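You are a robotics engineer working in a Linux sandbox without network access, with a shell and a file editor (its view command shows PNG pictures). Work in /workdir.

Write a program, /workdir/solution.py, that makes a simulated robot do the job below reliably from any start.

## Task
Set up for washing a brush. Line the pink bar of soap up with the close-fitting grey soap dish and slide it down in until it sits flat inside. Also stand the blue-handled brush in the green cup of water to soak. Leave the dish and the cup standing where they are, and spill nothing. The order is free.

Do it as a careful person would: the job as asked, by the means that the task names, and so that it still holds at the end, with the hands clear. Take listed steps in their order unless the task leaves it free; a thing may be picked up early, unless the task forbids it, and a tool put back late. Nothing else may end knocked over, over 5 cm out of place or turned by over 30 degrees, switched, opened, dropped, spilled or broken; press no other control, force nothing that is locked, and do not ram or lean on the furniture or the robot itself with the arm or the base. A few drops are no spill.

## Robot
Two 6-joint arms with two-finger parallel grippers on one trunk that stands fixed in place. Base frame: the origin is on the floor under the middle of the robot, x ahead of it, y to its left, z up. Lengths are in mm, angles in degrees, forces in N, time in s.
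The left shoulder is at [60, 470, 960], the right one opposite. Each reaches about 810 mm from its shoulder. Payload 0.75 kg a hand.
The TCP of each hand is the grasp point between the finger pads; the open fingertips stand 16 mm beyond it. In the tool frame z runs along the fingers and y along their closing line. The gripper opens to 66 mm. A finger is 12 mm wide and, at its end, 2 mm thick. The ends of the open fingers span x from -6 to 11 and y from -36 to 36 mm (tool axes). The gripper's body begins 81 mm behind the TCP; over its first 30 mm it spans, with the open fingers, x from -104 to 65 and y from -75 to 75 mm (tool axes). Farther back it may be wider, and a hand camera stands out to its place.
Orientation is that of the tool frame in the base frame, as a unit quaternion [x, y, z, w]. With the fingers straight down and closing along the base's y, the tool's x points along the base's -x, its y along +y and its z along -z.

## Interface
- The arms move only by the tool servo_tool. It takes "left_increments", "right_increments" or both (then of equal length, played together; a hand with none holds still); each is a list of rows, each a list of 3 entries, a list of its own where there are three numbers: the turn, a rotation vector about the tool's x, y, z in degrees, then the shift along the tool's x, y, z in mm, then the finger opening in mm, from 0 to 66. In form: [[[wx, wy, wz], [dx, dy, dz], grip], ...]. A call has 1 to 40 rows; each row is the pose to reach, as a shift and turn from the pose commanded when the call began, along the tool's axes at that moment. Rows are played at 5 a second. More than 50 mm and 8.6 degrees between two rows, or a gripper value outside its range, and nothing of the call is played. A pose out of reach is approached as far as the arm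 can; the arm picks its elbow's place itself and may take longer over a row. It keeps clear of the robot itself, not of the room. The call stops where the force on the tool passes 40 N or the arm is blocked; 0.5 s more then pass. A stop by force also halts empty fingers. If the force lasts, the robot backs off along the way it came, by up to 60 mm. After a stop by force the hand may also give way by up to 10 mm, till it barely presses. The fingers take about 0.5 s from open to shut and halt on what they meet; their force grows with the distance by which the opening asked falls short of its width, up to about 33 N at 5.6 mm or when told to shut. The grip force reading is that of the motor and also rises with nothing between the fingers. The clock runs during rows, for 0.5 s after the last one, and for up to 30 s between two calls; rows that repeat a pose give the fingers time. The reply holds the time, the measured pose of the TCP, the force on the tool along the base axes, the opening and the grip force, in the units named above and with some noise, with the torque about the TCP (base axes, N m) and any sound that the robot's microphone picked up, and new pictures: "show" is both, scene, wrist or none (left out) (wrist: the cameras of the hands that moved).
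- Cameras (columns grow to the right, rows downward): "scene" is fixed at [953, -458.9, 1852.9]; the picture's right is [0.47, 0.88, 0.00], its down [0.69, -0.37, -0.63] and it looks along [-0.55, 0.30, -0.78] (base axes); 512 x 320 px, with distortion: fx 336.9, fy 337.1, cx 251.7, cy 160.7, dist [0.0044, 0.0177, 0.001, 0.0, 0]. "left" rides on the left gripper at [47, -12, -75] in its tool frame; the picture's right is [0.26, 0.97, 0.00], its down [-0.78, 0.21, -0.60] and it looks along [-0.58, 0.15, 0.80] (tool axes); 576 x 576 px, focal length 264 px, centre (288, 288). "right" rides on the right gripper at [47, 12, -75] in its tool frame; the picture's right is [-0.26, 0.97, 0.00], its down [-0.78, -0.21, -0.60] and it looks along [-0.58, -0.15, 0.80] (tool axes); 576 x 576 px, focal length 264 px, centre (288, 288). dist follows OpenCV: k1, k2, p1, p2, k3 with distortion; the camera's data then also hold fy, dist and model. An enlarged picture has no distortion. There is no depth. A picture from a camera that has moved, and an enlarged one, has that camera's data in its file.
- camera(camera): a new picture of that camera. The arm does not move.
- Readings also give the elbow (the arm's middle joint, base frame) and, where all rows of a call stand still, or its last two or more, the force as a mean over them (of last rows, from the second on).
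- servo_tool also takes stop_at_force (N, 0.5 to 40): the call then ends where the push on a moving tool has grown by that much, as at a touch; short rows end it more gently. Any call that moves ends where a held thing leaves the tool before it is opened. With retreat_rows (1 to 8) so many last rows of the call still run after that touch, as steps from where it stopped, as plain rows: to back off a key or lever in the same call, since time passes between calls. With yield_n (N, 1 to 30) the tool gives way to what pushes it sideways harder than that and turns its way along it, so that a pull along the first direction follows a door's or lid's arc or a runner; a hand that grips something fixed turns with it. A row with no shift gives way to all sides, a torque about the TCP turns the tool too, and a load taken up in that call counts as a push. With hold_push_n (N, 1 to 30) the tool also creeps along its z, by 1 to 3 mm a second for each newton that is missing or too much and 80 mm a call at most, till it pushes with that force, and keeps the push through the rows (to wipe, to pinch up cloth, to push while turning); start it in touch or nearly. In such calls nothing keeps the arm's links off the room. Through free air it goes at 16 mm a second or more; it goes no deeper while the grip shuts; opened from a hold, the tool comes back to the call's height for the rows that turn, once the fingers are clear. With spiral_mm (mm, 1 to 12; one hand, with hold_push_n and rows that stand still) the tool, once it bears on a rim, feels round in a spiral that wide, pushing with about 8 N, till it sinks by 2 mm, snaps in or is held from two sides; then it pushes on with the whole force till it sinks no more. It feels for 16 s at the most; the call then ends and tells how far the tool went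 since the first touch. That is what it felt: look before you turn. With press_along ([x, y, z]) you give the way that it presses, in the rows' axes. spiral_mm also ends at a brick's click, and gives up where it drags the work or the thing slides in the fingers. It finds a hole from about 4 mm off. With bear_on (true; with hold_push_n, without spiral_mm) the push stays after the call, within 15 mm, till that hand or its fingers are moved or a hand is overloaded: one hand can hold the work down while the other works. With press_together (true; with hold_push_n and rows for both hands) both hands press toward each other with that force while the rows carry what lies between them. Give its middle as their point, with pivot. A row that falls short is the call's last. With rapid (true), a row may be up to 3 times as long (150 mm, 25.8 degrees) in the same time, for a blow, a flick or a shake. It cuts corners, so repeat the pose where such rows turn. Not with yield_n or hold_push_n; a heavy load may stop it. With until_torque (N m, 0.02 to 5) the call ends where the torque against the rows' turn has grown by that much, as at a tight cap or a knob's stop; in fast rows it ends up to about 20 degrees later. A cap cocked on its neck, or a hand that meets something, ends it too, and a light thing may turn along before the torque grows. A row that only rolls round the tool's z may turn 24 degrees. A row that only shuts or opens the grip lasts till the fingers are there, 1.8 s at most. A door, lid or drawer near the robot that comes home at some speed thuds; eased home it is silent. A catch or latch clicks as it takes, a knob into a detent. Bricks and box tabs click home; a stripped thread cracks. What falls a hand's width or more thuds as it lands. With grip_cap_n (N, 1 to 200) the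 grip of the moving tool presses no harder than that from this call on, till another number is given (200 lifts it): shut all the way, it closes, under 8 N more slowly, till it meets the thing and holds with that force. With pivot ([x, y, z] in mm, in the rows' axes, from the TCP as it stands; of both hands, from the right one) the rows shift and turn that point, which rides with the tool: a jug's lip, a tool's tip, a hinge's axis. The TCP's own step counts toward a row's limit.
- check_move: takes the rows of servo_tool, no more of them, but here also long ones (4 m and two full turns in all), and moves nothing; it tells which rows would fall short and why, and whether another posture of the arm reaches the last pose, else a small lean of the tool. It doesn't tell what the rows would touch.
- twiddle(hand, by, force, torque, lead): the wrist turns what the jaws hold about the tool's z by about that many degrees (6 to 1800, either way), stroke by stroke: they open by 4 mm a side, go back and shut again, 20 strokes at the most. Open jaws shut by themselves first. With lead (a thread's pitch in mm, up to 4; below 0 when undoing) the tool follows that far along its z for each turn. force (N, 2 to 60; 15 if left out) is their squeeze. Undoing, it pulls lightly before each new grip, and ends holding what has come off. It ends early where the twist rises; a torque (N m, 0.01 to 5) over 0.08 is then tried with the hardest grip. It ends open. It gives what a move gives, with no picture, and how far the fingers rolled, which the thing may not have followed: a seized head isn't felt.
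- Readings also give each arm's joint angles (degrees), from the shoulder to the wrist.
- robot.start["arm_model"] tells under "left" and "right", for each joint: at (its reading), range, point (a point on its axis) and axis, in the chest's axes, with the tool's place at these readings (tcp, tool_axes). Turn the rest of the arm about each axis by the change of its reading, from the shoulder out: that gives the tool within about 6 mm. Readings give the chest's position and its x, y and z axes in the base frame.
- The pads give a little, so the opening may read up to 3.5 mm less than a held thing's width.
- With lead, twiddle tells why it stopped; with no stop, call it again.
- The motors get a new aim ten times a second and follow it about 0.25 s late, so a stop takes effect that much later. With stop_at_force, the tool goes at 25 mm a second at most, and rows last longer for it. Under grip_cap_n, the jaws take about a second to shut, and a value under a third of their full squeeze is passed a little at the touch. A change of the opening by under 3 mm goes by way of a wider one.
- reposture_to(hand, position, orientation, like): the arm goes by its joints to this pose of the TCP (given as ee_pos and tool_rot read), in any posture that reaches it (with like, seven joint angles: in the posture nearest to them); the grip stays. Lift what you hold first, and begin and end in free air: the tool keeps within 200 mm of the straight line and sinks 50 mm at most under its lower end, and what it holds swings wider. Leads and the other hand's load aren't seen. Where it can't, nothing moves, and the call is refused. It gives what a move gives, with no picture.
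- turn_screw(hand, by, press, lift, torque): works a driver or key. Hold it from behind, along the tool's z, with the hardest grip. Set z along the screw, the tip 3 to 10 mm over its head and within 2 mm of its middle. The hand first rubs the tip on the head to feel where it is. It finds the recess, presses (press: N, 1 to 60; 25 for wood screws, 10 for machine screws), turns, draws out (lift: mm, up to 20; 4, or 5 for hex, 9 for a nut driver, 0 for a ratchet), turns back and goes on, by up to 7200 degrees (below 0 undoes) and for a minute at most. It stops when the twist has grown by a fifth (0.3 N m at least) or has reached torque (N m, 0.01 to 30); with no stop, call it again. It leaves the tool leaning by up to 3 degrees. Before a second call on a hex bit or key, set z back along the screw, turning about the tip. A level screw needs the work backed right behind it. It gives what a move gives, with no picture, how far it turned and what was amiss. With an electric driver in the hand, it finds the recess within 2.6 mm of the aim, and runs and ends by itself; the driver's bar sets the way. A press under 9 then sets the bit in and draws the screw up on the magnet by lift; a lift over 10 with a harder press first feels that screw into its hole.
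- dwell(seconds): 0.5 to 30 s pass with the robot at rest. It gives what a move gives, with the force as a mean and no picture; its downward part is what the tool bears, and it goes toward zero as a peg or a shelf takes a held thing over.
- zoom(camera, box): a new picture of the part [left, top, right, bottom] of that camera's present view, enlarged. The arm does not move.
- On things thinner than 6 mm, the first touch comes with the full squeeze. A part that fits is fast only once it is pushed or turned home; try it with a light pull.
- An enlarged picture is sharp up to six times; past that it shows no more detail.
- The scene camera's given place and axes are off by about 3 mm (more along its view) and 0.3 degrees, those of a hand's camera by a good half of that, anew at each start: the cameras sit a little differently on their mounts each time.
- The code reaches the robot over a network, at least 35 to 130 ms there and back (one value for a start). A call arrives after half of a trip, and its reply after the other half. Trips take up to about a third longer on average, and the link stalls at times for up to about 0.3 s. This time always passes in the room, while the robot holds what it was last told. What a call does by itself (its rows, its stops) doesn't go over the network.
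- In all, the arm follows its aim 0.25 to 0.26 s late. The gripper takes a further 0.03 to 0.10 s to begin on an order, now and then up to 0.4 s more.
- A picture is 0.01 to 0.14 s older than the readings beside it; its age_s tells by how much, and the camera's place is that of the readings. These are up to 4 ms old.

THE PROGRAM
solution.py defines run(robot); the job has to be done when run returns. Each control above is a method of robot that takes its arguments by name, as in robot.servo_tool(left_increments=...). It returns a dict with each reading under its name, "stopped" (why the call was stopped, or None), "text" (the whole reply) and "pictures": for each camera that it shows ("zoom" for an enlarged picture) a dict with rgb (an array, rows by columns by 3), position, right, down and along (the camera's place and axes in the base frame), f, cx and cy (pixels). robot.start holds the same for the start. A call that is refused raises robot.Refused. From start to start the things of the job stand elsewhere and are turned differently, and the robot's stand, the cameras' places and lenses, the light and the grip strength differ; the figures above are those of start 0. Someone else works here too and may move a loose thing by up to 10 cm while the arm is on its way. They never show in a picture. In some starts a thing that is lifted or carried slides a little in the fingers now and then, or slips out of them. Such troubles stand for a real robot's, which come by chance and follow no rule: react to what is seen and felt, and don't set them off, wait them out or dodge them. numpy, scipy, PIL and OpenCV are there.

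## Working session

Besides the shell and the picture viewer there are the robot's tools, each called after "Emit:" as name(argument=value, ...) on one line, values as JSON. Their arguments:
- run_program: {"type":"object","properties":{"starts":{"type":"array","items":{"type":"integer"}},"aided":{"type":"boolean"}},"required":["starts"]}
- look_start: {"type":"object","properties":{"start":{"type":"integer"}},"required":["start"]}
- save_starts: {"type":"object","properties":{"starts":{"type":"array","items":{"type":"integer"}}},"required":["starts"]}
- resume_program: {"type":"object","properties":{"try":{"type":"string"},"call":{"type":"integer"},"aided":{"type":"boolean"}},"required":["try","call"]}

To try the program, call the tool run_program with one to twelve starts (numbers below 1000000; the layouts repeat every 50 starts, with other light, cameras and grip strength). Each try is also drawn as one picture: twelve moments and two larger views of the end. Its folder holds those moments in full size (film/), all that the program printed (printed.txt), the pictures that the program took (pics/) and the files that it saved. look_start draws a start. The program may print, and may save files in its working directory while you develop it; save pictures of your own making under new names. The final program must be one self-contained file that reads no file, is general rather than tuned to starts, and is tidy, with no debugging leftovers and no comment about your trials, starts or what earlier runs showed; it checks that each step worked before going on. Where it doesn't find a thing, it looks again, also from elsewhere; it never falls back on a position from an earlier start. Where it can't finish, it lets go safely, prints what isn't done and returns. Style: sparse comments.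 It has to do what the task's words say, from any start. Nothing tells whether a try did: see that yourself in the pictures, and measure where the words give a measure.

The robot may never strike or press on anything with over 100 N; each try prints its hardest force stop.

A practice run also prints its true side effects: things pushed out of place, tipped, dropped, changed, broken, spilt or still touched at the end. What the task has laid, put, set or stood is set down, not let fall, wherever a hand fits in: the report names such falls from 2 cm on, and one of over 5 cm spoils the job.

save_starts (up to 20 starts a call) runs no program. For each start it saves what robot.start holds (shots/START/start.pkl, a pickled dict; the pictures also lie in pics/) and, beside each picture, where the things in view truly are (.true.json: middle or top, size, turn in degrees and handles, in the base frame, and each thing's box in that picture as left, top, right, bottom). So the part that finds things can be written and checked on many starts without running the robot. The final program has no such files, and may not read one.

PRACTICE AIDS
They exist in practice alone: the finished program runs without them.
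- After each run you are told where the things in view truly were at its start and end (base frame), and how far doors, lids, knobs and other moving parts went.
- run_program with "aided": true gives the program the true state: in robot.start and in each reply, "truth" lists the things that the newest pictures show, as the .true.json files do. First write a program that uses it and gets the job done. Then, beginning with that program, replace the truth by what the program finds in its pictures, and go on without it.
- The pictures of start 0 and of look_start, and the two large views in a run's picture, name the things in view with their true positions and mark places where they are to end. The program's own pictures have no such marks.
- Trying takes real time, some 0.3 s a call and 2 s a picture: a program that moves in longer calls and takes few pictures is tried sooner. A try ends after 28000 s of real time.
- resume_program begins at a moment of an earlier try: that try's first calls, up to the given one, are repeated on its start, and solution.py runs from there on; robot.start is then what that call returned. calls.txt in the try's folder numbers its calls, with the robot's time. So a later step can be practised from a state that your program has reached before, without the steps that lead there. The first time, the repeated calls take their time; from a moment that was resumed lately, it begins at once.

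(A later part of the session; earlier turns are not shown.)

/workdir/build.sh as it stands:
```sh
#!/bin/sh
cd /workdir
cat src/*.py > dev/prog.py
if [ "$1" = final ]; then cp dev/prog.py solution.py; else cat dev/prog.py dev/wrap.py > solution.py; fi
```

```bash
cd /workdir && cat src/c_things.py src/d_map.py
```

```text
# ---------------------------------------------------------------- things

# How far a thing may differ from a guess: turns about, then shifts along, its own axes.
LYING = np.array([0, 0, 60, 60, 60, 0.0])
LOOSE = np.array([12, 12, 60, 60, 60, 10.0])
GRIPPED = np.array([0, 25, 6, 25, 5, 10.0])
REACHES = np.array([28, 16, 10, 6, 3, 2, 1.5])


def outline(view, points, count=100):
    """Evenly spaced points of a convex body's outline, as weights on `points`, with normals."""
    uv = view.project(points)
    a = cv2.convexHull(uv.astype(np.float32), returnPoints=False)[:, 0]
    b = np.roll(a, -1)
    lengths = norm(uv[b] - uv[a], axis=1) + 1e-9
    run = np.r_[0, np.cumsum(lengths)]
    at = (np.arange(count) + 0.5) * run[-1] / count
    k = np.searchsorted(run, at) - 1
    a, b = a[k], b[k]
    depth = view.mm_per_pixel(points)
    t = (at - run[k]) / lengths[k]
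    t = t * depth[a] / (t * depth[a] + (1 - t) * depth[b])
    weights = np.zeros((count, len(points)))
    weights[np.arange(count), a] = 1 - t
    weights[np.arange(count), b] += t
    normals = (uv[b] - uv[a])[:, ::-1] * [1, -1] / lengths[k, None]
    return weights, normals * np.sign(((uv[a] - uv[a].mean(0)) * normals).sum())


def find_edges(image, uv, normals, reach):
    """Where `image` falls most steeply along each normal, and by how much."""
    steps = np.arange(-np.ceil(reach) - 2, np.ceil(reach) + 2.1, 0.5)
    profile = sample(image, uv[:, None] + steps[:, None] * normals[:, None])
    fall, steps = profile[:, :-4] - profile[:, 4:], steps[2:-2]
    k = 1 + (fall * np.exp(-0.4 * (steps / reach) ** 2))[:, 1:-1].argmax(1)
    i = np.arange(len(uv))
    offset = steps[k] + 0.5 * peak_offset(fall[i, k - 1], fall[i, k], fall[i, k + 1])
    return uv + offset[:, None] * normals, fall[i, k]


def best_of(found):
    return max(found, key=lambda item: item[0], default=(0, None))


class Thing:
    """A thing known by its colour and convex outline; `pose` is where it was last seen."""
    yaws = range(0, 180, 10)
    uncoloured, firm, freedom = 0, 0.65, 1

    def __init__(self, holder=None):
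        self.pose = None
        self.holder = holder
        self.tries = self.blocked = 0

    def middle(self, T):
        return T[:3] @ np.r_[np.mean(self.bounds[:2], 0), 1]

    def reliable(self, points):
        return np.ones(len(points), bool)

    def distance(self, points):
        low, high, corner = self.bounds
        beyond = np.abs(carry(inv(self.pose), points) - np.add(low, high) / 2) - np.subtract(high, low) / 2
        side = norm(np.maximum(beyond[..., :2] + corner, 0), axis=-1) - corner
        top = beyond[..., 2]
        return np.hypot(np.maximum(side, 0), np.maximum(top, 0)) + np.minimum(np.maximum(side, top), 0)

    def fit(self, views, guess, leeway=LYING, reach=10):
        """Move `guess` onto edges within `reach`.

        Returns the pose, the share of its visible outline that lies on edges, and the share visible.
        """
        images = [self.contrast(*view.tone) for view in views]
        fits = [self.refine(views, images, guess, leeway * self.freedom, REACHES[REACHES <= most]) for most in (reach, 3)]
        return max(fits, key=lambda fit: fit[1] * fit[2])

    def refine(self, views, images, guess, leeway, reaches):
        """The parameters are a change of pose and, for each view, how far its edges bleed outward."""
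        def posed(x):
            return guess @ nudge(np.eye(4), x[:6])

        def misses(x):
            T = posed(x)
            return np.concatenate([(((view.project(carry(T, local)) - edge) * normal).sum(1) + bleed) / slack
                                   for (view, local, edge, normal, slack), bleed in zip(found, x[6:])])

        x = np.zeros(6 + len(views))
        for reach in reaches:
            found, visible = [], 0
            for view, image in zip(views, images):
                weights, normals = outline(view, carry(posed(x), self.points))
                local = weights @ self.points
                points = carry(posed(x), local)
                uv, scale = view.project(points), view.mm_per_pixel(points)
                edges, strength = find_edges(image, uv, normals, np.clip(reach / np.median(scale), 2.5, 40))
                seen = view.shows(uv) & self.reliable(local)
                good = seen & view.shows(edges) & (strength > 0.03)
                visible += seen.sum()
                found.append((view, local[good], edges[good], normals[good],
                              np.maximum(0.6, 0.4 / scale[good]) * max(1, reach / 2.5)))
            if sum(len(item[1]) for item in found) < 12:
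                return guess, 0.0, visible / 100
            x = robust_fit(misses, np.r_[leeway / 6, [0.2] * len(views)], x)[0]
        return posed(x), (np.abs(misses(x)) < 2.5).sum() / visible, visible / 100

    def with_roll(self, view, T):
        return T

    def merit(self, view, T):
        """The share of the thing's core that shows its colour."""
        uv = view.project(carry(T, self.core))
        seen = view.shows(uv)
        return (self.colour(*view.tone_at(uv)) & seen).sum(-1) / np.maximum(seen.sum(-1), 8) + self.uncoloured

    def patches(self, view):
        """Patches of the thing's colour and of about its size, as points at its height."""
        on_table = morph(view.table, cv2.MORPH_DILATE, self.overhang) > view.hidden
        mask = morph(morph(self.colour(*view.tone) & on_table, cv2.MORPH_CLOSE, 5), cv2.MORPH_OPEN, self.grain)
        found = []
        for contour in cv2.findContours(mask, cv2.RETR_EXTERNAL, cv2.CHAIN_APPROX_NONE)[0]:
            points = view.on_plane(contour[:, 0], TABLE + self.height)
            area = cv2.contourArea(cv2.convexHull(points[:, :2].astype(np.float32)))
            x, y, _ = points.mean(0)
            if 0.15 < area / self.area < 5 and 150 < x < 800 and abs(y) < 700:
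                found.append((abs(np.log(area / self.area)), points))
        return [points for _, points in sorted(found, key=lambda item: item[0])]

    def guesses(self, view, patch):
        """The poses round a patch at which the outline meets the most contrast."""
        image, middle = self.contrast(*view.tone), (patch.max(0) + patch.min(0)) / 2
        shifts = np.array(list(product(range(-60, 61, 4), range(-60, 61, 4), [self.rest - self.height])))
        found = []
        for yaw in self.yaws:
            T = shift(middle) @ turn("z", yaw)
            weights, normals = outline(view, carry(T, self.points), 40)
            uv = view.project(carry(T, weights @ self.points) + shifts[:, None])
            step = normals * 3 / view.mm_per_pixel(middle)
            fall = np.clip(sample(image, uv - step) - sample(image, uv + step), -0.01, 0.08)
            score = (fall * view.shows(uv - step) * view.shows(uv + step)).sum(1)
            found.append((score.max(), shift(shifts[score.argmax()]) @ T))
        return [T for _, T in sorted(found, key=lambda item: -item[0])[:3]]

    def judge(self, view, guess):
        """The pose near the guess at which the thing rests on the table, after its merit."""
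        T, support, visible = self.fit([view], guess)
        return min(support + 0.8 - self.firm, self.merit(view, T)) * min(1, visible / 0.35), T

    def detect(self, view):
        return [best_of([self.judge(view, guess) for guess in self.guesses(view, patch)])
                for patch in self.patches(view)[:3]]


class Dish(Thing):
    """Origin on the table, x along its length. Its foot merges with its shadow, so only the rim counts."""
    name, height, rest, area, grain, overhang = "dish", 20, 0, 11000, 7, 1
    points = np.vstack([rounded_box(61, 43.8, 22, 23.6), rounded_box(49, 31.5, 14, 0)])
    core = rounded_box(57, 40, 19, 23)
    bounds = (-62, -45, 0), (62, 45, 24), 22
    firm = 0.45

    def reliable(self, points):
        return points[:, 2] > 22

    @staticmethod
    def contrast(r, g, b):
        return (blur(r + g + b, 6) - r - g - b) / 5

    @staticmethod
    def colour(r, g, b):
        return (g > 0.13) & (g < 0.68) & (np.abs(r - g) < 0.16 * g) & (np.abs(b - g) < 0.25 * g)


class Cup(Thing):
    """Origin on the table."""
    name, height, rest, area, grain, overhang = "cup", 50, 0, 8000, 3, 41
    points = np.vstack([rounded_box(36.7, 36.7, 36.7, 99.5), rounded_box(28, 28, 28, 0)])
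    core = np.vstack([rounded_box(33, 33, 33, 95), rounded_box(25, 25, 25, 8)])
    upper_part = np.vstack([points[:48], rounded_box(31, 31, 31, 32)])
    bounds = (-37, -37, 0), (37, 37, 100), 37
    yaws, uncoloured, freedom = [0], 0.4, (1, 1, 0, 1, 1, 1)

    @staticmethod
    def contrast(r, g, b):
        return np.clip((g - (r + b) / 2) / (g + 0.1), 0, 0.3) - 0.3 * r

    @staticmethod
    def colour(r, g, b):
        return (g > 1.25 * r) & (g > 1.2 * b) & (g > 0.06)


SPOTS, FLIPS, TILTS = np.array(list(product(range(3), (0, 180), range(-45, 56, 5)))).T


def pinches(spots, dip):
    """Tool poses that close across a thing's y at the spots on its x, with the fingertips `dip` below it."""
    tips = shift(np.outer(5.2 * np.abs(np.sin(np.radians(TILTS))) - dip, UP))
    return (shift(np.outer(np.take(spots, SPOTS), [1, 0, 0])) @ turn("z", FLIPS) @ tips @ turn("y", 180 - TILTS)
            @ shift(-3, 0, -16))


class Soap(Thing):
    """Origin at its middle, x along its length."""
    name, height, rest, area, grain, overhang = "soap", 15, 15, 5000, 3, 15
    points = np.vstack([rounded_box(21.7 + 22.4 * r, 22.4 * r, 21.2 * r, z * side) * [1, 1.232, 1]
                        for r, z in ((1, 3), (0.96, 7.2), (0.89, 10.2), (0.78, 12.5), (0.64, 14.3), (0.45, 15.4))
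                        for side in (-1, 1)])
    core = 0.8 * points[::7]
    hull = np.vstack([rounded_box(43, 27, 22, z)[::3] for z in (-15, 15)])
    bounds = (-43, -28, -15), (43, 28, 15), 20
    grasps, grasp_strain = pinches((0, -17, 17), 9), ((TILTS + 5) / 24) ** 2 + 6 * (SPOTS > 0)
    widths, opening, partings, play = (45, 55.5), 66, (5.5, 3.5), 12
    stages = (33, 20, 9)
    seatings = np.array(list(product((0, 180), (0, -9, 9))))
    home_strain = np.abs(seatings[:, 1:]) * 0.8

    @staticmethod
    def contrast(r, g, b):
        return np.clip(2 * (r - g) / (r + g + 1), 0, 0.25)

    @staticmethod
    def colour(r, g, b):
        return (r > 1.13 * g) & (r < 2.3 * g) & (b > 0.95 * g) & (b < 1.05 * r) & (r > 0.3)

    def homes(self):
        yaws, rolls = self.seatings.T
        return self.holder.pose @ shift(np.outer(24 + 0.4 * np.abs(rolls), UP)) @ turn("z", yaws) @ turn("x", rolls)

    def with_roll(self, view, T):
        """The outline hardly tells how the bar is rolled, but the place of the lettering on its top does."""
        seen = self.fit([view], T, LYING, 3)[0]
        x, y = np.meshgrid(np.arange(-22, 22.1, 0.25), np.arange(-13, 13.1, 0.25))
        uv = view.project(carry(seen, np.dstack([x, y, 14.2 - y * y / 90])))
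        top = np.log(sample(view.rgb.sum(2), uv) + 20)
        strokes = np.abs(np.subtract(*(cv2.GaussianBlur(top, (0, 0), sigma, sigmaY=1.5) for sigma in (1.2, 4))))
        valid = morph(view.shows(uv), cv2.MORPH_ERODE, 17)
        rows = np.log((strokes * valid).sum(1) / (valid.sum(1) + 1e-6) + 1e-3)
        clarity = np.convolve(rows, np.repeat([-1 / 20, 0, 1 / 17, 0, -1 / 20], [10, 2, 17, 2, 10]), "valid")
        offset = y[20 + clarity.argmax(), 0]
        if clarity.max() < 0.8 or valid[clarity.argmax():][:41].mean() < 0.6:
            return T
        return T @ turn("x", -np.degrees(offset / 15))

    def pose_in_holder(self, views):
        """Its pose in the dish, or roughly that on the rim if it is near the dish but doesn't look flat."""
        scene = views[0]
        T, support, visible = self.fit(views, self.homes()[0], LOOSE * [0, 1, 0.3, 0.3, 0.3, 1])
        if support > 0.5 and visible > 0.3 and self.merit(scene, T) > 0.5:
            return self.with_roll(views[-1], T)
        for patch in self.patches(scene)[:1]:
            middle = scene.on_plane(scene.project(patch.mean(0)), TABLE + 28)
            if self.holder.distance(middle[None])[0] < 40:
                merit, T = self.detect(scene)[0]
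                if merit < 0.8 and self.merit(scene, T) > 0.6:
                    return shift(middle - T[:3, 3]) @ T
        return None

    def is_against(self):
        """Whether it lies outside the dish and touches it, or nearly."""
        middle = np.array([[*self.pose[:2, 3], TABLE + 12]])
        return self.holder.distance(middle)[0] > 3 and self.holder.distance(carry(self.pose, self.points)).min() < 10

    def is_inside(self):
        T = inv(self.holder.pose) @ self.pose
        return norm(T[:2, 3]) < 13 and T[2, 3] < 29 and np.abs(T[1:3, 0]).max() < 0.17

    def is_home(self):
        return self.is_inside() and angle(self.pose[:3, 2], UP) < 7

    def touches(self):
        """Tool poses at which shut fingertips bear on the bar's higher side once it lies flat."""
        flat = shift(*self.pose[:2, 3], TABLE + 24) @ turn("z", heading(self.pose[:3, 0]))
        return flat @ shift(0, 19 * np.sign(self.pose[2, 1]), 19) @ self.grasps[SPOTS == 0]

    def strokes(self):
        """Rows of tool poses that take shut fingertips out over the dish's rim and down behind the bar."""
        way = (self.pose - self.holder.pose)[:3, 3] * [1, 1, 0]
        points = [*self.pose[:2, 3], TABLE + 12] + np.outer(np.arange(-62, 19, 2), way / norm(way))
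        points[:, 2] = TABLE + np.clip(40 - self.holder.distance(points), 23, 37)
        tools = turn("z", np.arange(0, 180, 30))[:, None] @ self.grasps[(SPOTS == 0) & (np.abs(TILTS) < 30)]
        return shift(points) @ tools.reshape(-1, 1, 4, 4)


class Brush(Thing):
    """Origin on its axis where it is gripped, x toward the bristles. The outline is that of the handle."""
    name, height, rest, area, grain, overhang = "brush", 7, 6.5, 1900, 1, 15
    END, NECK, TIP = -73, 84, 139
    points = np.array([[x, r * np.cos(t), 0.84 * r * np.sin(t)]
                       for x, r in ((END, 1.5), (END + 2, 2.8), (-30, 5), (0, 6.5), (30, 7.3), (NECK, 5.8))
                       for t in np.arange(16) * np.pi / 8])
    # Points that look plain, pale blue (the bristles) and deep blue.
    probes = (np.array([*product(range(-72, -39, 8), (-11, 11), [0]), *product((-88, -80, 147, 155), (-6, 0, 6), [0])]),
              np.array(list(product(range(120, 137, 4), range(-8, 9, 4), [0]))),
              np.array(list(product(range(-68, 81, 4), [0], [0]))))
    hull = np.array([[x, side * (13 if x > 90 else 5), 0.0] for x in np.linspace(END, TIP, 15) for side in (-1, 1)])
    bounds = (END, -10, -7), (TIP, 10, 7), 5
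    grasps = pinches((0, -42, 65), 5.6)
    grasp_strain = np.where(FLIPS, 2 + ((TILTS + 10) / 24) ** 2, ((TILTS - 12) / 24) ** 2) + 12 * (SPOTS > 0)
    widths, opening, partings, play = (6, 15), 34, (32,), 8
    stages = (135, 105, 55, 20)
    home_strain, freedom = 0, (0, 1, 1, 1, 1, 1)

    @staticmethod
    def contrast(r, g, b):
        return np.clip((b - r) / (b + r + 0.1), 0, 0.4) * 0.5 - 0.25 * r

    @staticmethod
    def colour(r, g, b):
        return (b > 1.45 * r) & (b > 1.3 * g) & (r < 0.55) & (b > 0.12)

    def votes(self, view, T):
        """For the probes of each kind, 1 if one looks right, -1 if it looks wrong, and 0 if it doesn't tell."""
        votes = []
        for probes, scores in zip(self.probes, ((1, -1, -1), (-1, 1, -1), (-1, 0, 1))):
            uv = view.project(carry(T, probes))
            r, g, b = view.tone_at(uv)
            votes.append(np.choose(np.where(self.colour(r, g, b), 2, b - r > 0.08), scores) * view.shows(uv))
        return votes

    def guesses(self, view, patch):
        x, y, _ = patch.mean(0)
        along = heading(np.linalg.svd(patch - patch.mean(0), full_matrices=False)[2][0])
        yaws, slides = np.array(list(product(np.add.outer([0, 180], range(-6, 7, 2)).ravel(), range(-90, 80, 3)))).T
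        poses = shift(x, y, TABLE + self.rest) @ turn("z", along + yaws) @ shift(np.outer(slides, [1, 0, 0]))
        return [poses[np.hstack(self.votes(view, poses)).sum(1).argmax()]]

    def merit(self, view, T):
        votes = np.hstack(self.votes(view, T))
        return votes.sum() / max(np.abs(votes).sum(), 30)

    def homes(self, pitch=72, tip=11):
        """Bristles on the cup's floor, the handle leaning across to the rim."""
        return (self.holder.pose @ turn("z", np.arange(0, 360, 10)) @ shift(tip, 0, 7) @ turn("y", pitch)
                @ shift(-self.TIP, 0, 0))

    def pose_in_holder(self, views):
        """It stands in the cup if its blue shows in the cup's mouth."""
        mouth = carry(self.holder.pose, rounded_box(33, 33, 33, 99))
        blue = [(self.colour(*view.tone) & (view.fill(mouth) > view.hidden)).sum() * view.mm_per_pixel(mouth[0]) ** 2
                for view in views]
        poses = self.homes(64, 23)
        return poses[sum(self.votes(view, poses)[2].sum(1) for view in views).argmax()] if max(blue) > 100 else None

    def is_home(self):
        return self.pose[2, 0] < -0.7


# ---------------------------------------------------------------- the table as a map

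def specks(view, grid):
    """The fine marks on the bare table as seen from straight above, and where they are valid."""
    solid = morph(np.minimum.reduce(view.tone) < 0.55, cv2.MORPH_OPEN, 5)
    solid |= morph(Soap.colour(*view.tone), cv2.MORPH_OPEN, 21)
    solid = morph(solid, cv2.MORPH_CLOSE, 15) | view.hidden | (1 - view.table)
    uv = view.project(grid)
    du, dv = np.gradient(uv, axis=0), np.gradient(uv, axis=1)
    area = np.abs(du[..., 0] * dv[..., 1] - du[..., 1] * dv[..., 0])
    sharp = area > 0.4 * np.maximum(norm(du, axis=-1), norm(dv, axis=-1))
    valid = (sharp & (sample(1 - morph(solid, cv2.MORPH_DILATE, 9), uv) > 0)).astype(np.float32)
    image = sample(np.log(blur(view.rgb, 0.6) + 8), uv) * valid[..., None]
    fine, wide = (blur(image, sigma) / (blur(valid, sigma)[..., None] + 1e-4) for sigma in (1, 5))
    marks = (fine - wide) * valid[..., None]
    return np.tanh((2 * marks - marks.mean(2, keepdims=True)) / 0.06), valid


class TableMap:
    """The table's marks at 1 mm a pixel."""
    CORNER, SIZE, WINDOW = np.array([130, -720]), np.array([800, 1440]), 560
    LEEWAY = np.array([4, 4, 4, 10, 10, 8.0])

    def __init__(self):
        cells = np.moveaxis(np.indices(self.SIZE), 0, -1) + self.CORNER
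        self.grid = np.dstack([cells, np.full(self.SIZE, TABLE)])
        self.total = np.zeros(self.grid.shape, np.float32)
        self.weight = np.zeros(self.SIZE, np.float32)

    def window(self, middle):
        i, j = np.clip(middle[:2] - self.CORNER - self.WINDOW / 2, 0, self.SIZE - self.WINDOW).astype(int)
        return np.s_[i:i + self.WINDOW, j:j + self.WINDOW]

    def add(self, view):
        window = self.window(view.on_plane(view.size / 2, TABLE))
        marks, valid = specks(view, self.grid[window])
        weight = valid * blur(valid, 3) ** 4
        self.total[window] += marks * weight[..., None]
        self.weight[window] += weight

    def room(self, points):
        """How far the points lie inside the bare part of the table."""
        depth = cv2.distanceTransform(morph(self.weight > 0, cv2.MORPH_CLOSE, 11), cv2.DIST_L2, 3)
        return sample(depth, (points[..., :2] - self.CORNER)[..., ::-1])

    def matches(self, view, window, search, half, least):
        """Pixels of the view, the map's points that look like them, and the likeness."""
        grid = self.grid[window]
        marks, valid = specks(view, grid)
        valid = morph(valid, cv2.MORPH_ERODE, 7)
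        corners = cv2.cornerMinEigenVal(marks.mean(2) + (marks[..., 0] - marks[..., 2]) / 2, 9, 3) * valid
        peaks = np.argwhere((corners == cv2.dilate(corners, np.ones((17, 17)))) & (corners > 2e-3))
        pad, side = search + half, 2 * half + 1
        border = (pad, pad), (pad, pad), (0, 0)
        marks = np.pad(marks * valid[..., None], border)
        known = np.pad(self.total[window] / (self.weight[window][..., None] + 1e-6), border)
        energy = cv2.boxFilter((known * known).sum(2), -1, (side, side), normalize=False)[half:, half:]
        found = []
        for i, j in peaks[np.argsort(-corners[tuple(peaks.T)])][:120]:
            patch = marks[i + search:i + search + side, j + search:j + search + side]
            score = cv2.matchTemplate(known[i:i + 2 * pad + 1, j:j + 2 * pad + 1], patch, cv2.TM_CCORR)
            score /= np.sqrt((energy[i:i + 2 * search + 1, j:j + 2 * search + 1] + 2) * (patch * patch).sum())
            u, v = np.unravel_index(score.argmax(), score.shape)
            if score[u, v] > least and min(u, v) > 0 and max(u, v) < 2 * search:
                moved = [u + peak_offset(*score[u - 1:u + 2, v]), v + peak_offset(*score[u, v - 1:v + 2])]
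                found.append([*view.project(grid[i, j]), *(grid[i, j, :2] + moved - search), score[u, v]])
        found = np.reshape(found, (-1, 5))
        return found[:, :2], found[:, 2:4], found[:, 4]

    def locate(self, view, tool, mount):
        """The tool's true pose from the picture of its camera, or None if the picture doesn't tell."""
        ahead = view.on_plane(view.size * [0.5, 0.3], TABLE) - view.pose[:3, 3]
        window = self.window(view.pose[:3, 3] + ahead * min(1, 250 / norm(ahead[:2])))

        def misses(x):
            view.pose = nudge(tool, x) @ mount
            return (view.on_plane(pixels, TABLE)[:, :2] - points).ravel() * 2

        pixels, points, likeness = self.matches(view, window, 50, 20, 0.3)
        if len(pixels) < 4:
            return None
        r = misses(np.zeros(6)).reshape(-1, 2) / 3
        J = np.stack([misses(step).reshape(-1, 2) / 3 - r for step in np.eye(6)], -1) * self.LEEWAY
        trios = np.random.default_rng(0).integers(len(r), size=(1500, 3))
        A, b = J[trios].reshape(-1, 6, 6), r[trios].reshape(-1, 6, 1)
        At = np.swapaxes(A, 1, 2)
        y = -np.linalg.solve(At @ A + np.eye(6), At @ b)[..., 0]
        left = norm(r + np.einsum("nij,kj->kni", J, y), axis=-1)
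        best = (np.exp(-(left / 2.3) ** 2) @ likeness - 0.05 * (y * y).sum(1)).argmax()
        pixels, points = pixels[left[best] < 3.3], points[left[best] < 3.3]
        x = robust_fit(misses, self.LEEWAY, y[best] * self.LEEWAY, scale=4)[0]
        for search, half in ((6, 12), (3, 9)):
            view.pose = nudge(tool, x) @ mount
            pixels, points, _ = self.matches(view, window, search, half, 0.55)
            if len(pixels) < 6:
                return None
            x, doubt = robust_fit(misses, self.LEEWAY, x)
        agreeing = (norm(misses(x).reshape(-1, 2), axis=1) < 2).sum()
        return nudge(tool, x) if agreeing >= 8 and doubt[3:].max() < 2 else None
```

```bash
cd /workdir && ./build.sh && cat dev/wrap.py && cat dev/fin.py && cat dev/show.sh && cat dev/mc.py
```

```text
# ================= DEV ONLY
import pickle, time, traceback
np.set_printoptions(precision=1, suppress=True, linewidth=200, floatmode='fixed')
class Spy:
    def __init__(s, robot):
        s._r = robot; s.start = robot.start; s.Refused = robot.Refused; s.log = [('start', {}, s.pack(robot.start))]
    def pack(s, r):
        r = dict(r)
        r['pictures'] = {k: dict(p, rgb=cv2.imencode('.png', p['rgb'])[1]) for k, p in r.get('pictures', {}).items()}
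        return r
    def __getattr__(s, name):
        def f(**k):
            try: r = getattr(s._r, name)(**k)
            except s.Refused as e:
                s.log.append((name, k, str(e))); raise
            if not type(s._r).__name__ == 'Fake': s.log.append((name, k, s.pack(r)))
            N[0] += 1
            if r.get('stopped'): print('   STOPPED', N[0], r['stopped'])
            LAST.update({a: b for a, b in r.items() if a != 'pictures'})
            return r
        return f
N = [0]; LAST = {}; QUIET = [0]; HOOK = []
def pose_s(T):
    return f"{T[:3,3]} yaw {heading(T[:3,0]):.1f} pitch {np.degrees(np.arcsin(np.clip(-T[2,0],-1,1))):.1f} roll {np.degrees(np.arcsin(np.clip(T[2,1],-1,1))):.1f}"
def patch(cls, name, after):
    orig = getattr(cls, name)
    def f(s, *a, **k):
        t0 = time.time(); r = orig(s, *a, **k); after(s, r, time.time() - t0, *a, **k); return r
    setattr(cls, name, f)
_det = Thing.detect
def det(s, view):
    QUIET[0] += 1
    try: r = _det(s, view)
    finally: QUIET[0] -= 1
    if r: print(f'   #{N[0]} detect {s.name}', [(round(float(m), 2), T[:2, 3].round().tolist(), round(heading(T[:3, 0]))) for m, T in r])
    for h in HOOK: h('detect', s, [view], [T for m, T in r])
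    return r
Thing.detect = det
def a_fit(s, r, dt, views, guess, *a, **k):
    if QUIET[0] or (len(a) > 1 and a[1] == 3) or (r[1] == 0 and len(a) and a[0][2] == 18): return
    print(f'   #{N[0]} fit {s.name} v{len(views)} sup {r[1]:.2f} vis {r[2]:.2f} {pose_s(r[0])} d {change_between(np.eye(4), inv(guess) @ r[0])}')
    for h in HOOK: h('fit', s, views, [r[0]])
patch(Thing, 'fit', a_fit)
patch(Job, 'hand_view', lambda s, r, dt, arm: print(f'   #{N[0]} hand {arm.name} located {r[1]} off {arm.offsets} {arm.displacement} at {arm.pose[:3,3]} {dt:.1f}s'))
def a_follow(s, r, dt, path, *a, **k):
    print(f'   #{N[0]} t{LAST["clock"]} follow {s.name} miss {change_between(s.frames(path[-1])[2], s.pose)} lag {np.array2string(s.readings - s.aim, precision=2)} q {s.q} F {norm(LAST[s.name + "_wrist_force"]):.0f} gap {s.gap}')
patch(Arm, 'follow', a_follow)
patch(Arm, 'set_grip', lambda s, r, dt, g: print(f'   #{N[0]} grip {s.name} {g} gap {s.gap} force {LAST[s.name + "_finger_force"]}'))
patch(Job, 'choose_grasp', lambda s, r, dt, th: print(f'#{N[0]} GRASP {th.name} {r[0].name} tilt {np.degrees(np.arcsin(-r[1][2,0])):.0f} x {(r[1] @ [3,0,16,1])[0]:.0f} at {pose_s(th.pose)} {dt:.1f}s'))
patch(Job, 'choose_rest', lambda s, r, dt, *a, **k: print(f'#{N[0]} REST {pose_s(r[0])} cost {r[1]:.1f} {dt:.1f}s'))
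patch(Job, 'pick', lambda s, r, dt, th: print(f'#{N[0]} PICKED {th.name} gap {r.gap}'))
patch(Job, 'look_at_load', lambda s, r, dt, arm: print(f'   #{N[0]} inhand {pose_s(turn("y",180) @ inv(arm.grasp))}'))
patch(Job, 'release', lambda s, r, dt, *a: print(f'#{N[0]} RELEASED'))
patch(Job, 'find_in_holder', lambda s, r, dt, th, *v: r and print(f'#{N[0]} HOME? {th.name} {th.is_home()}', pose_s(inv(th.holder.pose) @ th.pose)))
patch(Soap, 'with_roll', lambda s, r, dt, v, T: print(f'   #{N[0]} stamp', 'none' if r is T else f'{np.degrees(np.arcsin(r[2,1])):.1f}', truth_s()))
def truth_s():
    t = [x for x in LAST.get('truth', []) if x['name'] == 'brush soap']
    return f"(true tilt {t[0]['tilt']} {t[0]['centre']})" if t else ''
patch(Job, 'tip_flat', lambda s, r, dt, *a: print(f'#{N[0]} TIPPED', truth_s()))
patch(Job, 'rake', lambda s, r, dt, *a: print(f'#{N[0]} RAKED', truth_s()))
_run = run
def run(robot):
    import io, contextlib
    spy = Spy(robot); t0 = time.process_time(); out = io.StringIO(); real = type(robot).__name__ != 'Fake'
    try:
        with contextlib.redirect_stdout(out):
            try: _run(spy)
            except Exception: print(traceback.format_exc())
    finally:
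        text = out.getvalue()
        if real:
            pickle.dump(spy.log, open('log.pkl', 'wb')); open('dev.txt', 'w').write(text)
            print('\n'.join(l[:110] for l in text.splitlines() if l[:1] not in ' #')[-500:])
            print('cpu', round(time.process_time() - t0), 'calls', N[0])
        else: print(text)
import sys,pickle,glob,numpy as np
for d in sorted(glob.glob('runs/'+sys.argv[1]+'_*')):
    log=pickle.load(open(d+'/log.pkl','rb')); out=[]; last=None
    for i,(n,k,r) in enumerate(log):
        if isinstance(r,dict) and r.get('truth'):
            t={x['name']:x for x in r['truth']}
            if 'brush soap' in t and 'soap dish' in t and n=='zoom':
                s,h=t['brush soap'],t['soap dish']; a=np.radians(h['yaw']); dd=np.array(s['centre'][:2])-np.array(h.get('top',h.get('centre'))[:2])
                last=f"off {dd@[np.cos(a),np.sin(a)]:5.1f} {dd@[-np.sin(a),np.cos(a)]:5.1f} z {s['centre'][2]} yaw {(s['yaw']-h['yaw']+90)%180-90:4.0f} tilt {s['tilt']} {s['foot_top_z']}"
    home=[l for l in open(d+'/dev.txt') if 'HOME? soap' in l]
    print(d[5:],last,'| est',home[-1].split('soap')[1].strip() if home else None)
#!/bin/sh
# show.sh RUN from to [grep -v pattern]
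awk -v a=$2 -v b=$3 '{ if (match($0,/#[0-9]+/)) n=substr($0,RSTART+1,RLENGTH-1)+0; if (n>=a && n<=b) print }' runs/$1/dev.txt | grep -v "${4:-follow}" | sed 's/ lag .* q / q /; s/located //; s/  */ /g; s/ pitch -*0.0 roll -*0.0//' | cut -c1-150
import sys,pickle,time; sys.path.insert(0,'dev'); sys.path.insert(0,'.')
from prog import *
from lay import layout
np.set_printoptions(precision=0,suppress=True,linewidth=200,floatmode='fixed')
class R: pass
rng=np.random.default_rng(0); res={'soap':[],'brush':[]}
r=R(); r.start=pickle.load(open(f'shots/0/start.pkl','rb')); J=Job(r)
for i in range(50):
    L=layout(i)
    for th in J.things:
        p,y=L[th.name]; th.pose=shift(p[0],p[1],TABLE+th.rest)@turn('z',y)@shift(-20*(th.name=='brush'),0,0)
    for th in (J.soap,J.brush):
        P=th.pose.copy(); n=0
        while n<20:
            a,d=rng.uniform(0,6.283),rng.uniform(50,100)
            th.pose=shift(d*np.cos(a),d*np.sin(a),0)@P@shift(20*(th.name=='brush'),0,0)@turn('z',rng.uniform(-25,25))@shift(-20*(th.name=='brush'),0,0)
            if min(o.distance(carry(th.pose,th.hull)).min() for o in J.others(th))<15: continue
            n+=1
            c=min((J.strain(arm,th.pose@th.grasps,th,[],70)+th.grasp_strain).min() for arm in J.arms)
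            res[th.name].append(c)
            if c>40: print(i,th.name,th.pose[:2,3],round(heading(th.pose[:3,0])),'reach',round(np.hypot(th.pose[0,3]-60,abs(th.pose[1,3])-470)),round(c,1))
        th.pose=P
for k,v in res.items(): v=np.array(v); print(k,len(v),'inf',np.isinf(v).sum(),'>40',(v>40).sum(),'>20',(v>20).sum(),'>10',(v>10).sum())
```

Emit:
run_program(starts=[48,0,11,36,39,40,29,16,35,41,3,22], aided=true)

```text
start 48: the program ran to its end; ended at 288 s after 218 calls; force stops 0; side effects: none; picture: runs/028_start48/film.png
truly, at the start (base frame, mm): brush soap middle [626.0, -204.0, 875.0], turned -59.0 degrees; soap dish top [600.0, -70.0, 870.0], turned 0.0 degrees; blue flat brush middle [586.0, 94.0, 866.0], turned 102.0 degrees; mixing cup middle [556.0, 247.0, 910.0], turned 107.0 degrees; blue flat brush bristles middle [564.0, 197.0, 864.0], turned to 0.4 degrees (shut 0.0, open 55.0); soap dish middle [600.0, -70.0, 872.0], turned 0.0 degrees
truly, at the end (base frame, mm): brush soap middle [601.0, -66.0, 884.0], turned 4.0 degrees; soap dish top [600.0, -70.0, 870.0], turned 0.0 degrees; blue flat brush middle [561.0, 214.0, 973.0], turned 98.0 degrees; mixing cup middle [556.0, 247.0, 910.0], turned 107.0 degrees
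truly, parts that move: blue flat brush bristles turns from 0 (shut) to 55 (open) degrees: 0.4 at the start, -3.6 to 0.5 on the way, 0.4 at the end; wide flat brush bristles turns from 0 (shut) to 55 (open) degrees: 0.6 at the start, 0.6 to 0.6 on the way, 0.6 at the end; mist bottle button slides from 0 (shut) to 6 (open) mm: -0 at the start, -0 to -0 on the way, -0 at the end
Setback with the soap: it slipped out.
Setback with the brush: it slipped out.
Setback with the brush: it looks different from close by.
Done: the soap lies in the dish and the brush stands in the cup.
cpu 38 calls 218

start 0: the program ran to its end; ended at 200 s after 158 calls; force stops 0; side effects: none; picture: runs/028_start0/film.png
truly, at the start (base frame, mm): brush soap middle [555.0, -266.0, 875.0], turned -43.0 degrees; soap dish top [416.0, -173.0, 870.0], turned 48.0 degrees; blue flat brush middle [566.0, 24.0, 866.0], turned -124.0 degrees; mixing cup middle [578.0, 333.0, 910.0], turned -23.0 degrees; blue flat brush bristles middle [507.0, -63.0, 864.0], turned to 0.4 degrees (shut 0.0, open 55.0); soap dish middle [416.0, -173.0, 872.0], turned 48.0 degrees
truly, at the end (base frame, mm): brush soap middle [419.0, -173.0, 884.0], turned -133.0 degrees; soap dish top [416.0, -173.0, 870.0], turned 48.0 degrees; blue flat brush middle [586.0, 301.0, 972.0], turned 105.0 degrees; mixing cup middle [578.0, 333.0, 910.0], turned -23.0 degrees; soap dish middle [416.0, -173.0, 872.0], turned 48.0 degrees
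truly, parts that move: blue flat brush bristles turns from 0 (shut) to 55 (open) degrees: 0.4 at the start, 0 to 0.4 on the way, 0.4 at the end; wide flat brush bristles turns from 0 (shut) to 55 (open) degrees: 0.6 at the start, 0.6 to 0.6 on the way, 0.6 at the end; mist bottle button slides from 0 (shut) to 6 (open) mm: -0 at the start, -0 to -0 on the way, -0 at the end
Setback with the soap: the soap is not where it was.
Done: the soap lies in the dish and the brush stands in the cup.
cpu 28 calls 158

start 11: the program ran to its end; ended at 200 s after 159 calls; force stops 0; side effects: none; picture: runs/028_start11/film.png
truly, at the start (base frame, mm): brush soap middle [590.0, -365.0, 875.0], turned -58.0 degrees; soap dish top [612.0, 2.0, 870.0], turned -53.0 degrees; blue flat brush middle [473.0, 17.0, 866.0], turned 78.0 degrees; mixing cup middle [605.0, 164.0, 910.0], turned -74.0 degrees; blue flat brush bristles middle [495.0, 120.0, 864.0], turned to 0.4 degrees (shut 0.0, open 55.0); soap dish middle [612.0, 2.0, 872.0], turned -53.0 degrees
truly, at the end (base frame, mm): brush soap middle [615.0, 3.0, 884.0], turned -52.0 degrees; soap dish top [612.0, 2.0, 870.0], turned -53.0 degrees; blue flat brush middle [617.0, 133.0, 973.0], turned 115.0 degrees; mixing cup middle [605.0, 164.0, 910.0], turned -74.0 degrees
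truly, parts that move: blue flat brush bristles turns from 0 (shut) to 55 (open) degrees: 0.4 at the start, -0.8 to 0.5 on the way, 0.5 at the end; wide flat brush bristles turns from 0 (shut) to 55 (open) degrees: 0.6 at the start, 0.6 to 0.6 on the way, 0.6 at the end; mist bottle button slides from 0 (shut) to 6 (open) mm: -0 at the start, -0 to -0 on the way, -0 at the end
Setback with the soap: it cannot be reached.
Setback with the soap: the soap is not where it was.
Done: the soap lies in the dish and the brush stands in the cup.
cpu 36 calls 159

start 36: the program ran to its end; ended at 183 s after 142 calls; force stops 0; side effects: none; picture: runs/028_start36/film.png
truly, at the start (base frame, mm): brush soap middle [523.0, -197.0, 875.0], turned 153.0 degrees; soap dish top [526.0, 9.0, 870.0], turned -79.0 degrees; blue flat brush middle [404.0, 170.0, 866.0], turned -169.0 degrees; mixing cup middle [511.0, 294.0, 910.0], turned 56.0 degrees; blue flat brush bristles middle [301.0, 150.0, 864.0], turned to 0.4 degrees (shut 0.0, open 55.0); soap dish middle [526.0, 9.0, 872.0], turned -79.0 degrees
truly, at the end (base frame, mm): brush soap middle [527.0, 9.0, 884.0], turned 103.0 degrees; soap dish top [526.0, 9.0, 870.0], turned -79.0 degrees; blue flat brush middle [503.0, 262.0, 972.0], turned 76.0 degrees; mixing cup middle [511.0, 294.0, 910.0], turned 56.0 degrees; wide flat brush middle [620.0, -498.0, 866.0], turned 83.0 degrees
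truly, parts that move: blue flat brush bristles turns from 0 (shut) to 55 (open) degrees: 0.4 at the start, 0 to 0.4 on the way, 0.2 at the end; wide flat brush bristles turns from 0 (shut) to 55 (open) degrees: 0.6 at the start, 0.6 to 0.6 on the way, 0.6 at the end; mist bottle button slides from 0 (shut) to 6 (open) mm: -0 at the start, -0 to -0 on the way, -0 at the end
Done: the soap lies in the dish and the brush stands in the cup.
cpu 27 calls 142

start 39: the program ran to its end; ended at 134 s after 104 calls; force stops 0; side effects: none; picture: runs/028_start39/film.png
truly, at the start (base frame, mm): brush soap middle [580.0, -384.0, 875.0], turned -76.0 degrees; soap dish top [529.0, -56.0, 870.0], turned 95.0 degrees; blue flat brush middle [474.0, 75.0, 866.0], turned 167.0 degrees; mixing cup middle [549.0, 249.0, 910.0], turned -176.0 degrees; blue flat brush bristles middle [371.0, 97.0, 864.0], turned to 0.4 degrees (shut 0.0, open 55.0); soap dish middle [529.0, -56.0, 872.0], turned 95.0 degrees
truly, at the end (base frame, mm): brush soap middle [527.0, -58.0, 884.0], turned 93.0 degrees; soap dish top [529.0, -56.0, 870.0], turned 95.0 degrees; blue flat brush middle [547.0, 216.0, 972.0], turned 90.0 degrees; mixing cup middle [549.0, 249.0, 910.0], turned -176.0 degrees
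truly, parts that move: blue flat brush bristles turns from 0 (shut) to 55 (open) degrees: 0.4 at the start, -15.9 to 0.5 on the way, 0.5 at the end; wide flat brush bristles turns from 0 (shut) to 55 (open) degrees: 0.6 at the start, 0.6 to 0.6 on the way, 0.6 at the end; mist bottle button slides from 0 (shut) to 6 (open) mm: -0 at the start, -0 to -0 on the way, -0 at the end
Done: the soap lies in the dish and the brush stands in the cup.
cpu 17 calls 104

start 40: the program ran to its end; ended at 125 s after 102 calls; force stops 0; side effects: none; picture: runs/028_start40/film.png
truly, at the start (base frame, mm): brush soap middle [485.0, -215.0, 875.0], turned 157.0 degrees; soap dish top [473.0, -10.0, 870.0], turned 109.0 degrees; blue flat brush middle [536.0, 305.0, 866.0], turned -94.0 degrees; mixing cup middle [618.0, 112.0, 910.0], turned -58.0 degrees; soap dish middle [473.0, -10.0, 872.0], turned 109.0 degrees; blue flat brush bristles middle [530.0, 200.0, 864.0], turned to 0.4 degrees (shut 0.0, open 55.0)
truly, at the end (base frame, mm): brush soap middle [476.0, -11.0, 884.0], turned -73.0 degrees; soap dish top [474.0, -10.0, 870.0], turned 109.0 degrees; blue flat brush middle [651.0, 106.0, 973.0], turned 168.0 degrees; mixing cup middle [618.0, 112.0, 910.0], turned -58.0 degrees
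truly, parts that move: blue flat brush bristles turns from 0 (shut) to 55 (open) degrees: 0.4 at the start, 0 to 0.4 on the way, 0.4 at the end; wide flat brush bristles turns from 0 (shut) to 55 (open) degrees: 0.6 at the start, 0.6 to 0.6 on the way, 0.6 at the end
Done: the soap lies in the dish and the brush stands in the cup.
cpu 14 calls 102

start 29: the program ran to its end; ended at 367 s after 265 calls; force stops 0; side effects: none; picture: runs/028_start29/film.png
truly, at the start (base frame, mm): brush soap middle [416.0, -266.0, 875.0], turned 72.0 degrees; soap dish top [543.0, 95.0, 870.0], turned -50.0 degrees; blue flat brush middle [413.0, 4.0, 866.0], turned 70.0 degrees; mixing cup middle [501.0, 389.0, 910.0], turned -4.0 degrees; blue flat brush bristles middle [447.0, 103.0, 864.0], turned to 0.4 degrees (shut 0.0, open 55.0); soap dish middle [543.0, 95.0, 872.0], turned -50.0 degrees
truly, at the end (base frame, mm): brush soap middle [544.0, 97.0, 884.0], turned -52.0 degrees; soap dish top [543.0, 95.0, 870.0], turned -50.0 degrees; blue flat brush middle [506.0, 356.0, 972.0], turned 98.0 degrees; mixing cup middle [501.0, 389.0, 910.0], turned -4.0 degrees
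truly, parts that move: blue flat brush bristles turns from 0 (shut) to 55 (open) degrees: 0.4 at the start, 0 to 0.4 on the way, 0.3 at the end; wide flat brush bristles turns from 0 (shut) to 55 (open) degrees: 0.6 at the start, 0.6 to 0.6 on the way, 0.6 at the end
Setback with the soap: it slipped out.
Setback with the soap: it slipped out.
Setback with the brush: the fingers missed it or caught something else too.
Done: the soap lies in the dish and the brush stands in the cup.
cpu 58 calls 265

start 16: the program ran to its end; ended at 127 s after 106 calls; force stops 0; side effects: none; picture: runs/028_start16/film.png
truly, at the start (base frame, mm): brush soap middle [524.0, -331.0, 875.0], turned 87.0 degrees; soap dish top [478.0, -85.0, 870.0], turned -103.0 degrees; blue flat brush middle [386.0, 197.0, 866.0], turned -95.0 degrees; mixing cup middle [585.0, 309.0, 910.0], turned 28.0 degrees; blue flat brush bristles middle [377.0, 93.0, 864.0], turned to 0.4 degrees (shut 0.0, open 55.0); soap dish middle [478.0, -85.0, 872.0], turned -103.0 degrees
truly, at the end (base frame, mm): brush soap middle [481.0, -85.0, 884.0], turned -104.0 degrees; soap dish top [478.0, -85.0, 870.0], turned -103.0 degrees; blue flat brush middle [595.0, 277.0, 972.0], turned 108.0 degrees; mixing cup middle [585.0, 309.0, 910.0], turned 28.0 degrees
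truly, parts that move: blue flat brush bristles turns from 0 (shut) to 55 (open) degrees: 0.4 at the start, -12.6 to 0.4 on the way, 0.4 at the end; wide flat brush bristles turns from 0 (shut) to 55 (open) degrees: 0.6 at the start, 0.6 to 0.6 on the way, 0.6 at the end; mist bottle button slides from 0 (shut) to 6 (open) mm: -0 at the start, -0 to -0 on the way, -0 at the end
Done: the soap lies in the dish and the brush stands in the cup.
cpu 19 calls 106

start 35: the program ran to its end; ended at 136 s after 114 calls; force stops 0; side effects: none; picture: runs/028_start35/film.png
truly, at the start (base frame, mm): brush soap middle [579.0, -139.0, 875.0], turned -10.0 degrees; soap dish top [515.0, -14.0, 870.0], turned -33.0 degrees; blue flat brush middle [437.0, 204.0, 866.0], turned 121.0 degrees; mixing cup middle [541.0, 430.0, 910.0], turned 153.0 degrees; blue flat brush bristles middle [382.0, 293.0, 864.0], turned to 0.4 degrees (shut 0.0, open 55.0); soap dish middle [515.0, -14.0, 872.0], turned -33.0 degrees
truly, at the end (base frame, mm): brush soap middle [520.0, -13.0, 884.0], turned -34.0 degrees; soap dish top [514.0, -14.0, 870.0], turned -32.0 degrees; blue flat brush middle [545.0, 397.0, 973.0], turned 96.0 degrees; mixing cup middle [541.0, 430.0, 910.0], turned 153.0 degrees
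truly, parts that move: blue flat brush bristles turns from 0 (shut) to 55 (open) degrees: 0.4 at the start, 0 to 0.4 on the way, 0.4 at the end; wide flat brush bristles turns from 0 (shut) to 55 (open) degrees: 0.6 at the start, 0.6 to 0.6 on the way, 0.6 at the end; mist bottle button slides from 0 (shut) to 6 (open) mm: -0 at the start, -0 to -0 on the way, -0 at the end
Setback with the soap: the soap is not where it was.
Done: the soap lies in the dish and the brush stands in the cup.
cpu 29 calls 114

start 41: the program ran to its end; ended at 142 s after 122 calls; force stops 0; side effects: none; picture: runs/028_start41/film.png
truly, at the start (base frame, mm): brush soap middle [550.0, -207.0, 875.0], turned -80.0 degrees; soap dish top [469.0, -46.0, 870.0], turned 108.0 degrees; blue flat brush middle [353.0, 148.0, 866.0], turned -86.0 degrees; mixing cup middle [449.0, 352.0, 910.0], turned -27.0 degrees; blue flat brush bristles middle [361.0, 44.0, 864.0], turned to 0.4 degrees (shut 0.0, open 55.0); soap dish middle [469.0, -46.0, 872.0], turned 108.0 degrees; wide flat brush middle [620.0, -498.0, 866.0], turned 83.0 degrees
truly, at the end (base frame, mm): brush soap middle [468.0, -46.0, 884.0], turned -73.0 degrees; soap dish top [469.0, -46.0, 870.0], turned 108.0 degrees; blue flat brush middle [442.0, 320.0, 972.0], turned 77.0 degrees; mixing cup middle [449.0, 352.0, 910.0], turned -27.0 degrees; wide flat brush middle [620.0, -498.0, 866.0], turned 83.0 degrees
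truly, parts that move: blue flat brush bristles turns from 0 (shut) to 55 (open) degrees: 0.4 at the start, -42.2 to 0.4 on the way, 0.4 at the end; wide flat brush bristles turns from 0 (shut) to 55 (open) degrees: 0.6 at the start, 0.6 to 0.6 on the way, 0.6 at the end; mist bottle button slides from 0 (shut) to 6 (open) mm: -0 at the start, -0 to -0 on the way, -0 at the end
Setback with the soap: it slipped out.
Done: the soap lies in the dish and the brush stands in the cup.
cpu 20 calls 122

start 3: the program ran to its end; ended at 140 s after 116 calls; force stops 0; side effects: none; picture: runs/028_start3/film.png
truly, at the start (base frame, mm): brush soap middle [437.0, -225.0, 875.0], turned -174.0 degrees; soap dish top [522.0, -4.0, 870.0], turned -97.0 degrees; blue flat brush middle [432.0, 129.0, 866.0], turned 22.0 degrees; mixing cup middle [438.0, 237.0, 910.0], turned -14.0 degrees; blue flat brush bristles middle [529.0, 169.0, 864.0], turned to 0.4 degrees (shut 0.0, open 55.0); soap dish middle [522.0, -4.0, 872.0], turned -97.0 degrees
truly, at the end (base frame, mm): brush soap middle [524.0, -5.0, 884.0], turned -99.0 degrees; soap dish top [522.0, -4.0, 870.0], turned -97.0 degrees; blue flat brush middle [424.0, 207.0, 972.0], turned 66.0 degrees; mixing cup middle [438.0, 237.0, 910.0], turned -14.0 degrees
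truly, parts that move: blue flat brush bristles turns from 0 (shut) to 55 (open) degrees: 0.4 at the start, -8.2 to 0.5 on the way, 0.5 at the end; wide flat brush bristles turns from 0 (shut) to 55 (open) degrees: 0.6 at the start, 0.6 to 0.6 on the way, 0.6 at the end
Setback with the soap: the soap is not where it was.
Done: the soap lies in the dish and the brush stands in the cup.
cpu 18 calls 116

start 22: the program ran to its end; ended at 140 s after 120 calls; force stops 0; side effects: none; picture: runs/028_start22/film.png
truly, at the start (base frame, mm): brush soap middle [544.0, -193.0, 875.0], turned -88.0 degrees; soap dish top [513.0, -77.0, 870.0], turned -14.0 degrees; blue flat brush middle [389.0, -59.0, 866.0], turned 85.0 degrees; mixing cup middle [403.0, 189.0, 910.0], turned -118.0 degrees; blue flat brush bristles middle [398.0, 45.0, 864.0], turned to 0.4 degrees (shut 0.0, open 55.0); soap dish middle [513.0, -77.0, 872.0], turned -14.0 degrees
truly, at the end (base frame, mm): brush soap middle [514.0, -74.0, 884.0], turned -16.0 degrees; soap dish top [513.0, -76.0, 870.0], turned -14.0 degrees; blue flat brush middle [436.0, 194.0, 973.0], turned -172.0 degrees; mixing cup middle [403.0, 189.0, 910.0], turned -118.0 degrees; wide flat brush middle [620.0, -498.0, 866.0], turned 83.0 degrees
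truly, parts that move: blue flat brush bristles turns from 0 (shut) to 55 (open) degrees: 0.4 at the start, -12.1 to 0.4 on the way, 0.2 at the end; wide flat brush bristles turns from 0 (shut) to 55 (open) degrees: 0.6 at the start, 0.6 to 0.6 on the way, 0.6 at the end; mist bottle button slides from 0 (shut) to 6 (open) mm: -0 at the start, -0 to -0 on the way, -0 at the end
Setback with the soap: the soap is not where it was.
Done: the soap lies in the dish and the brush stands in the cup.
cpu 21 calls 120
```

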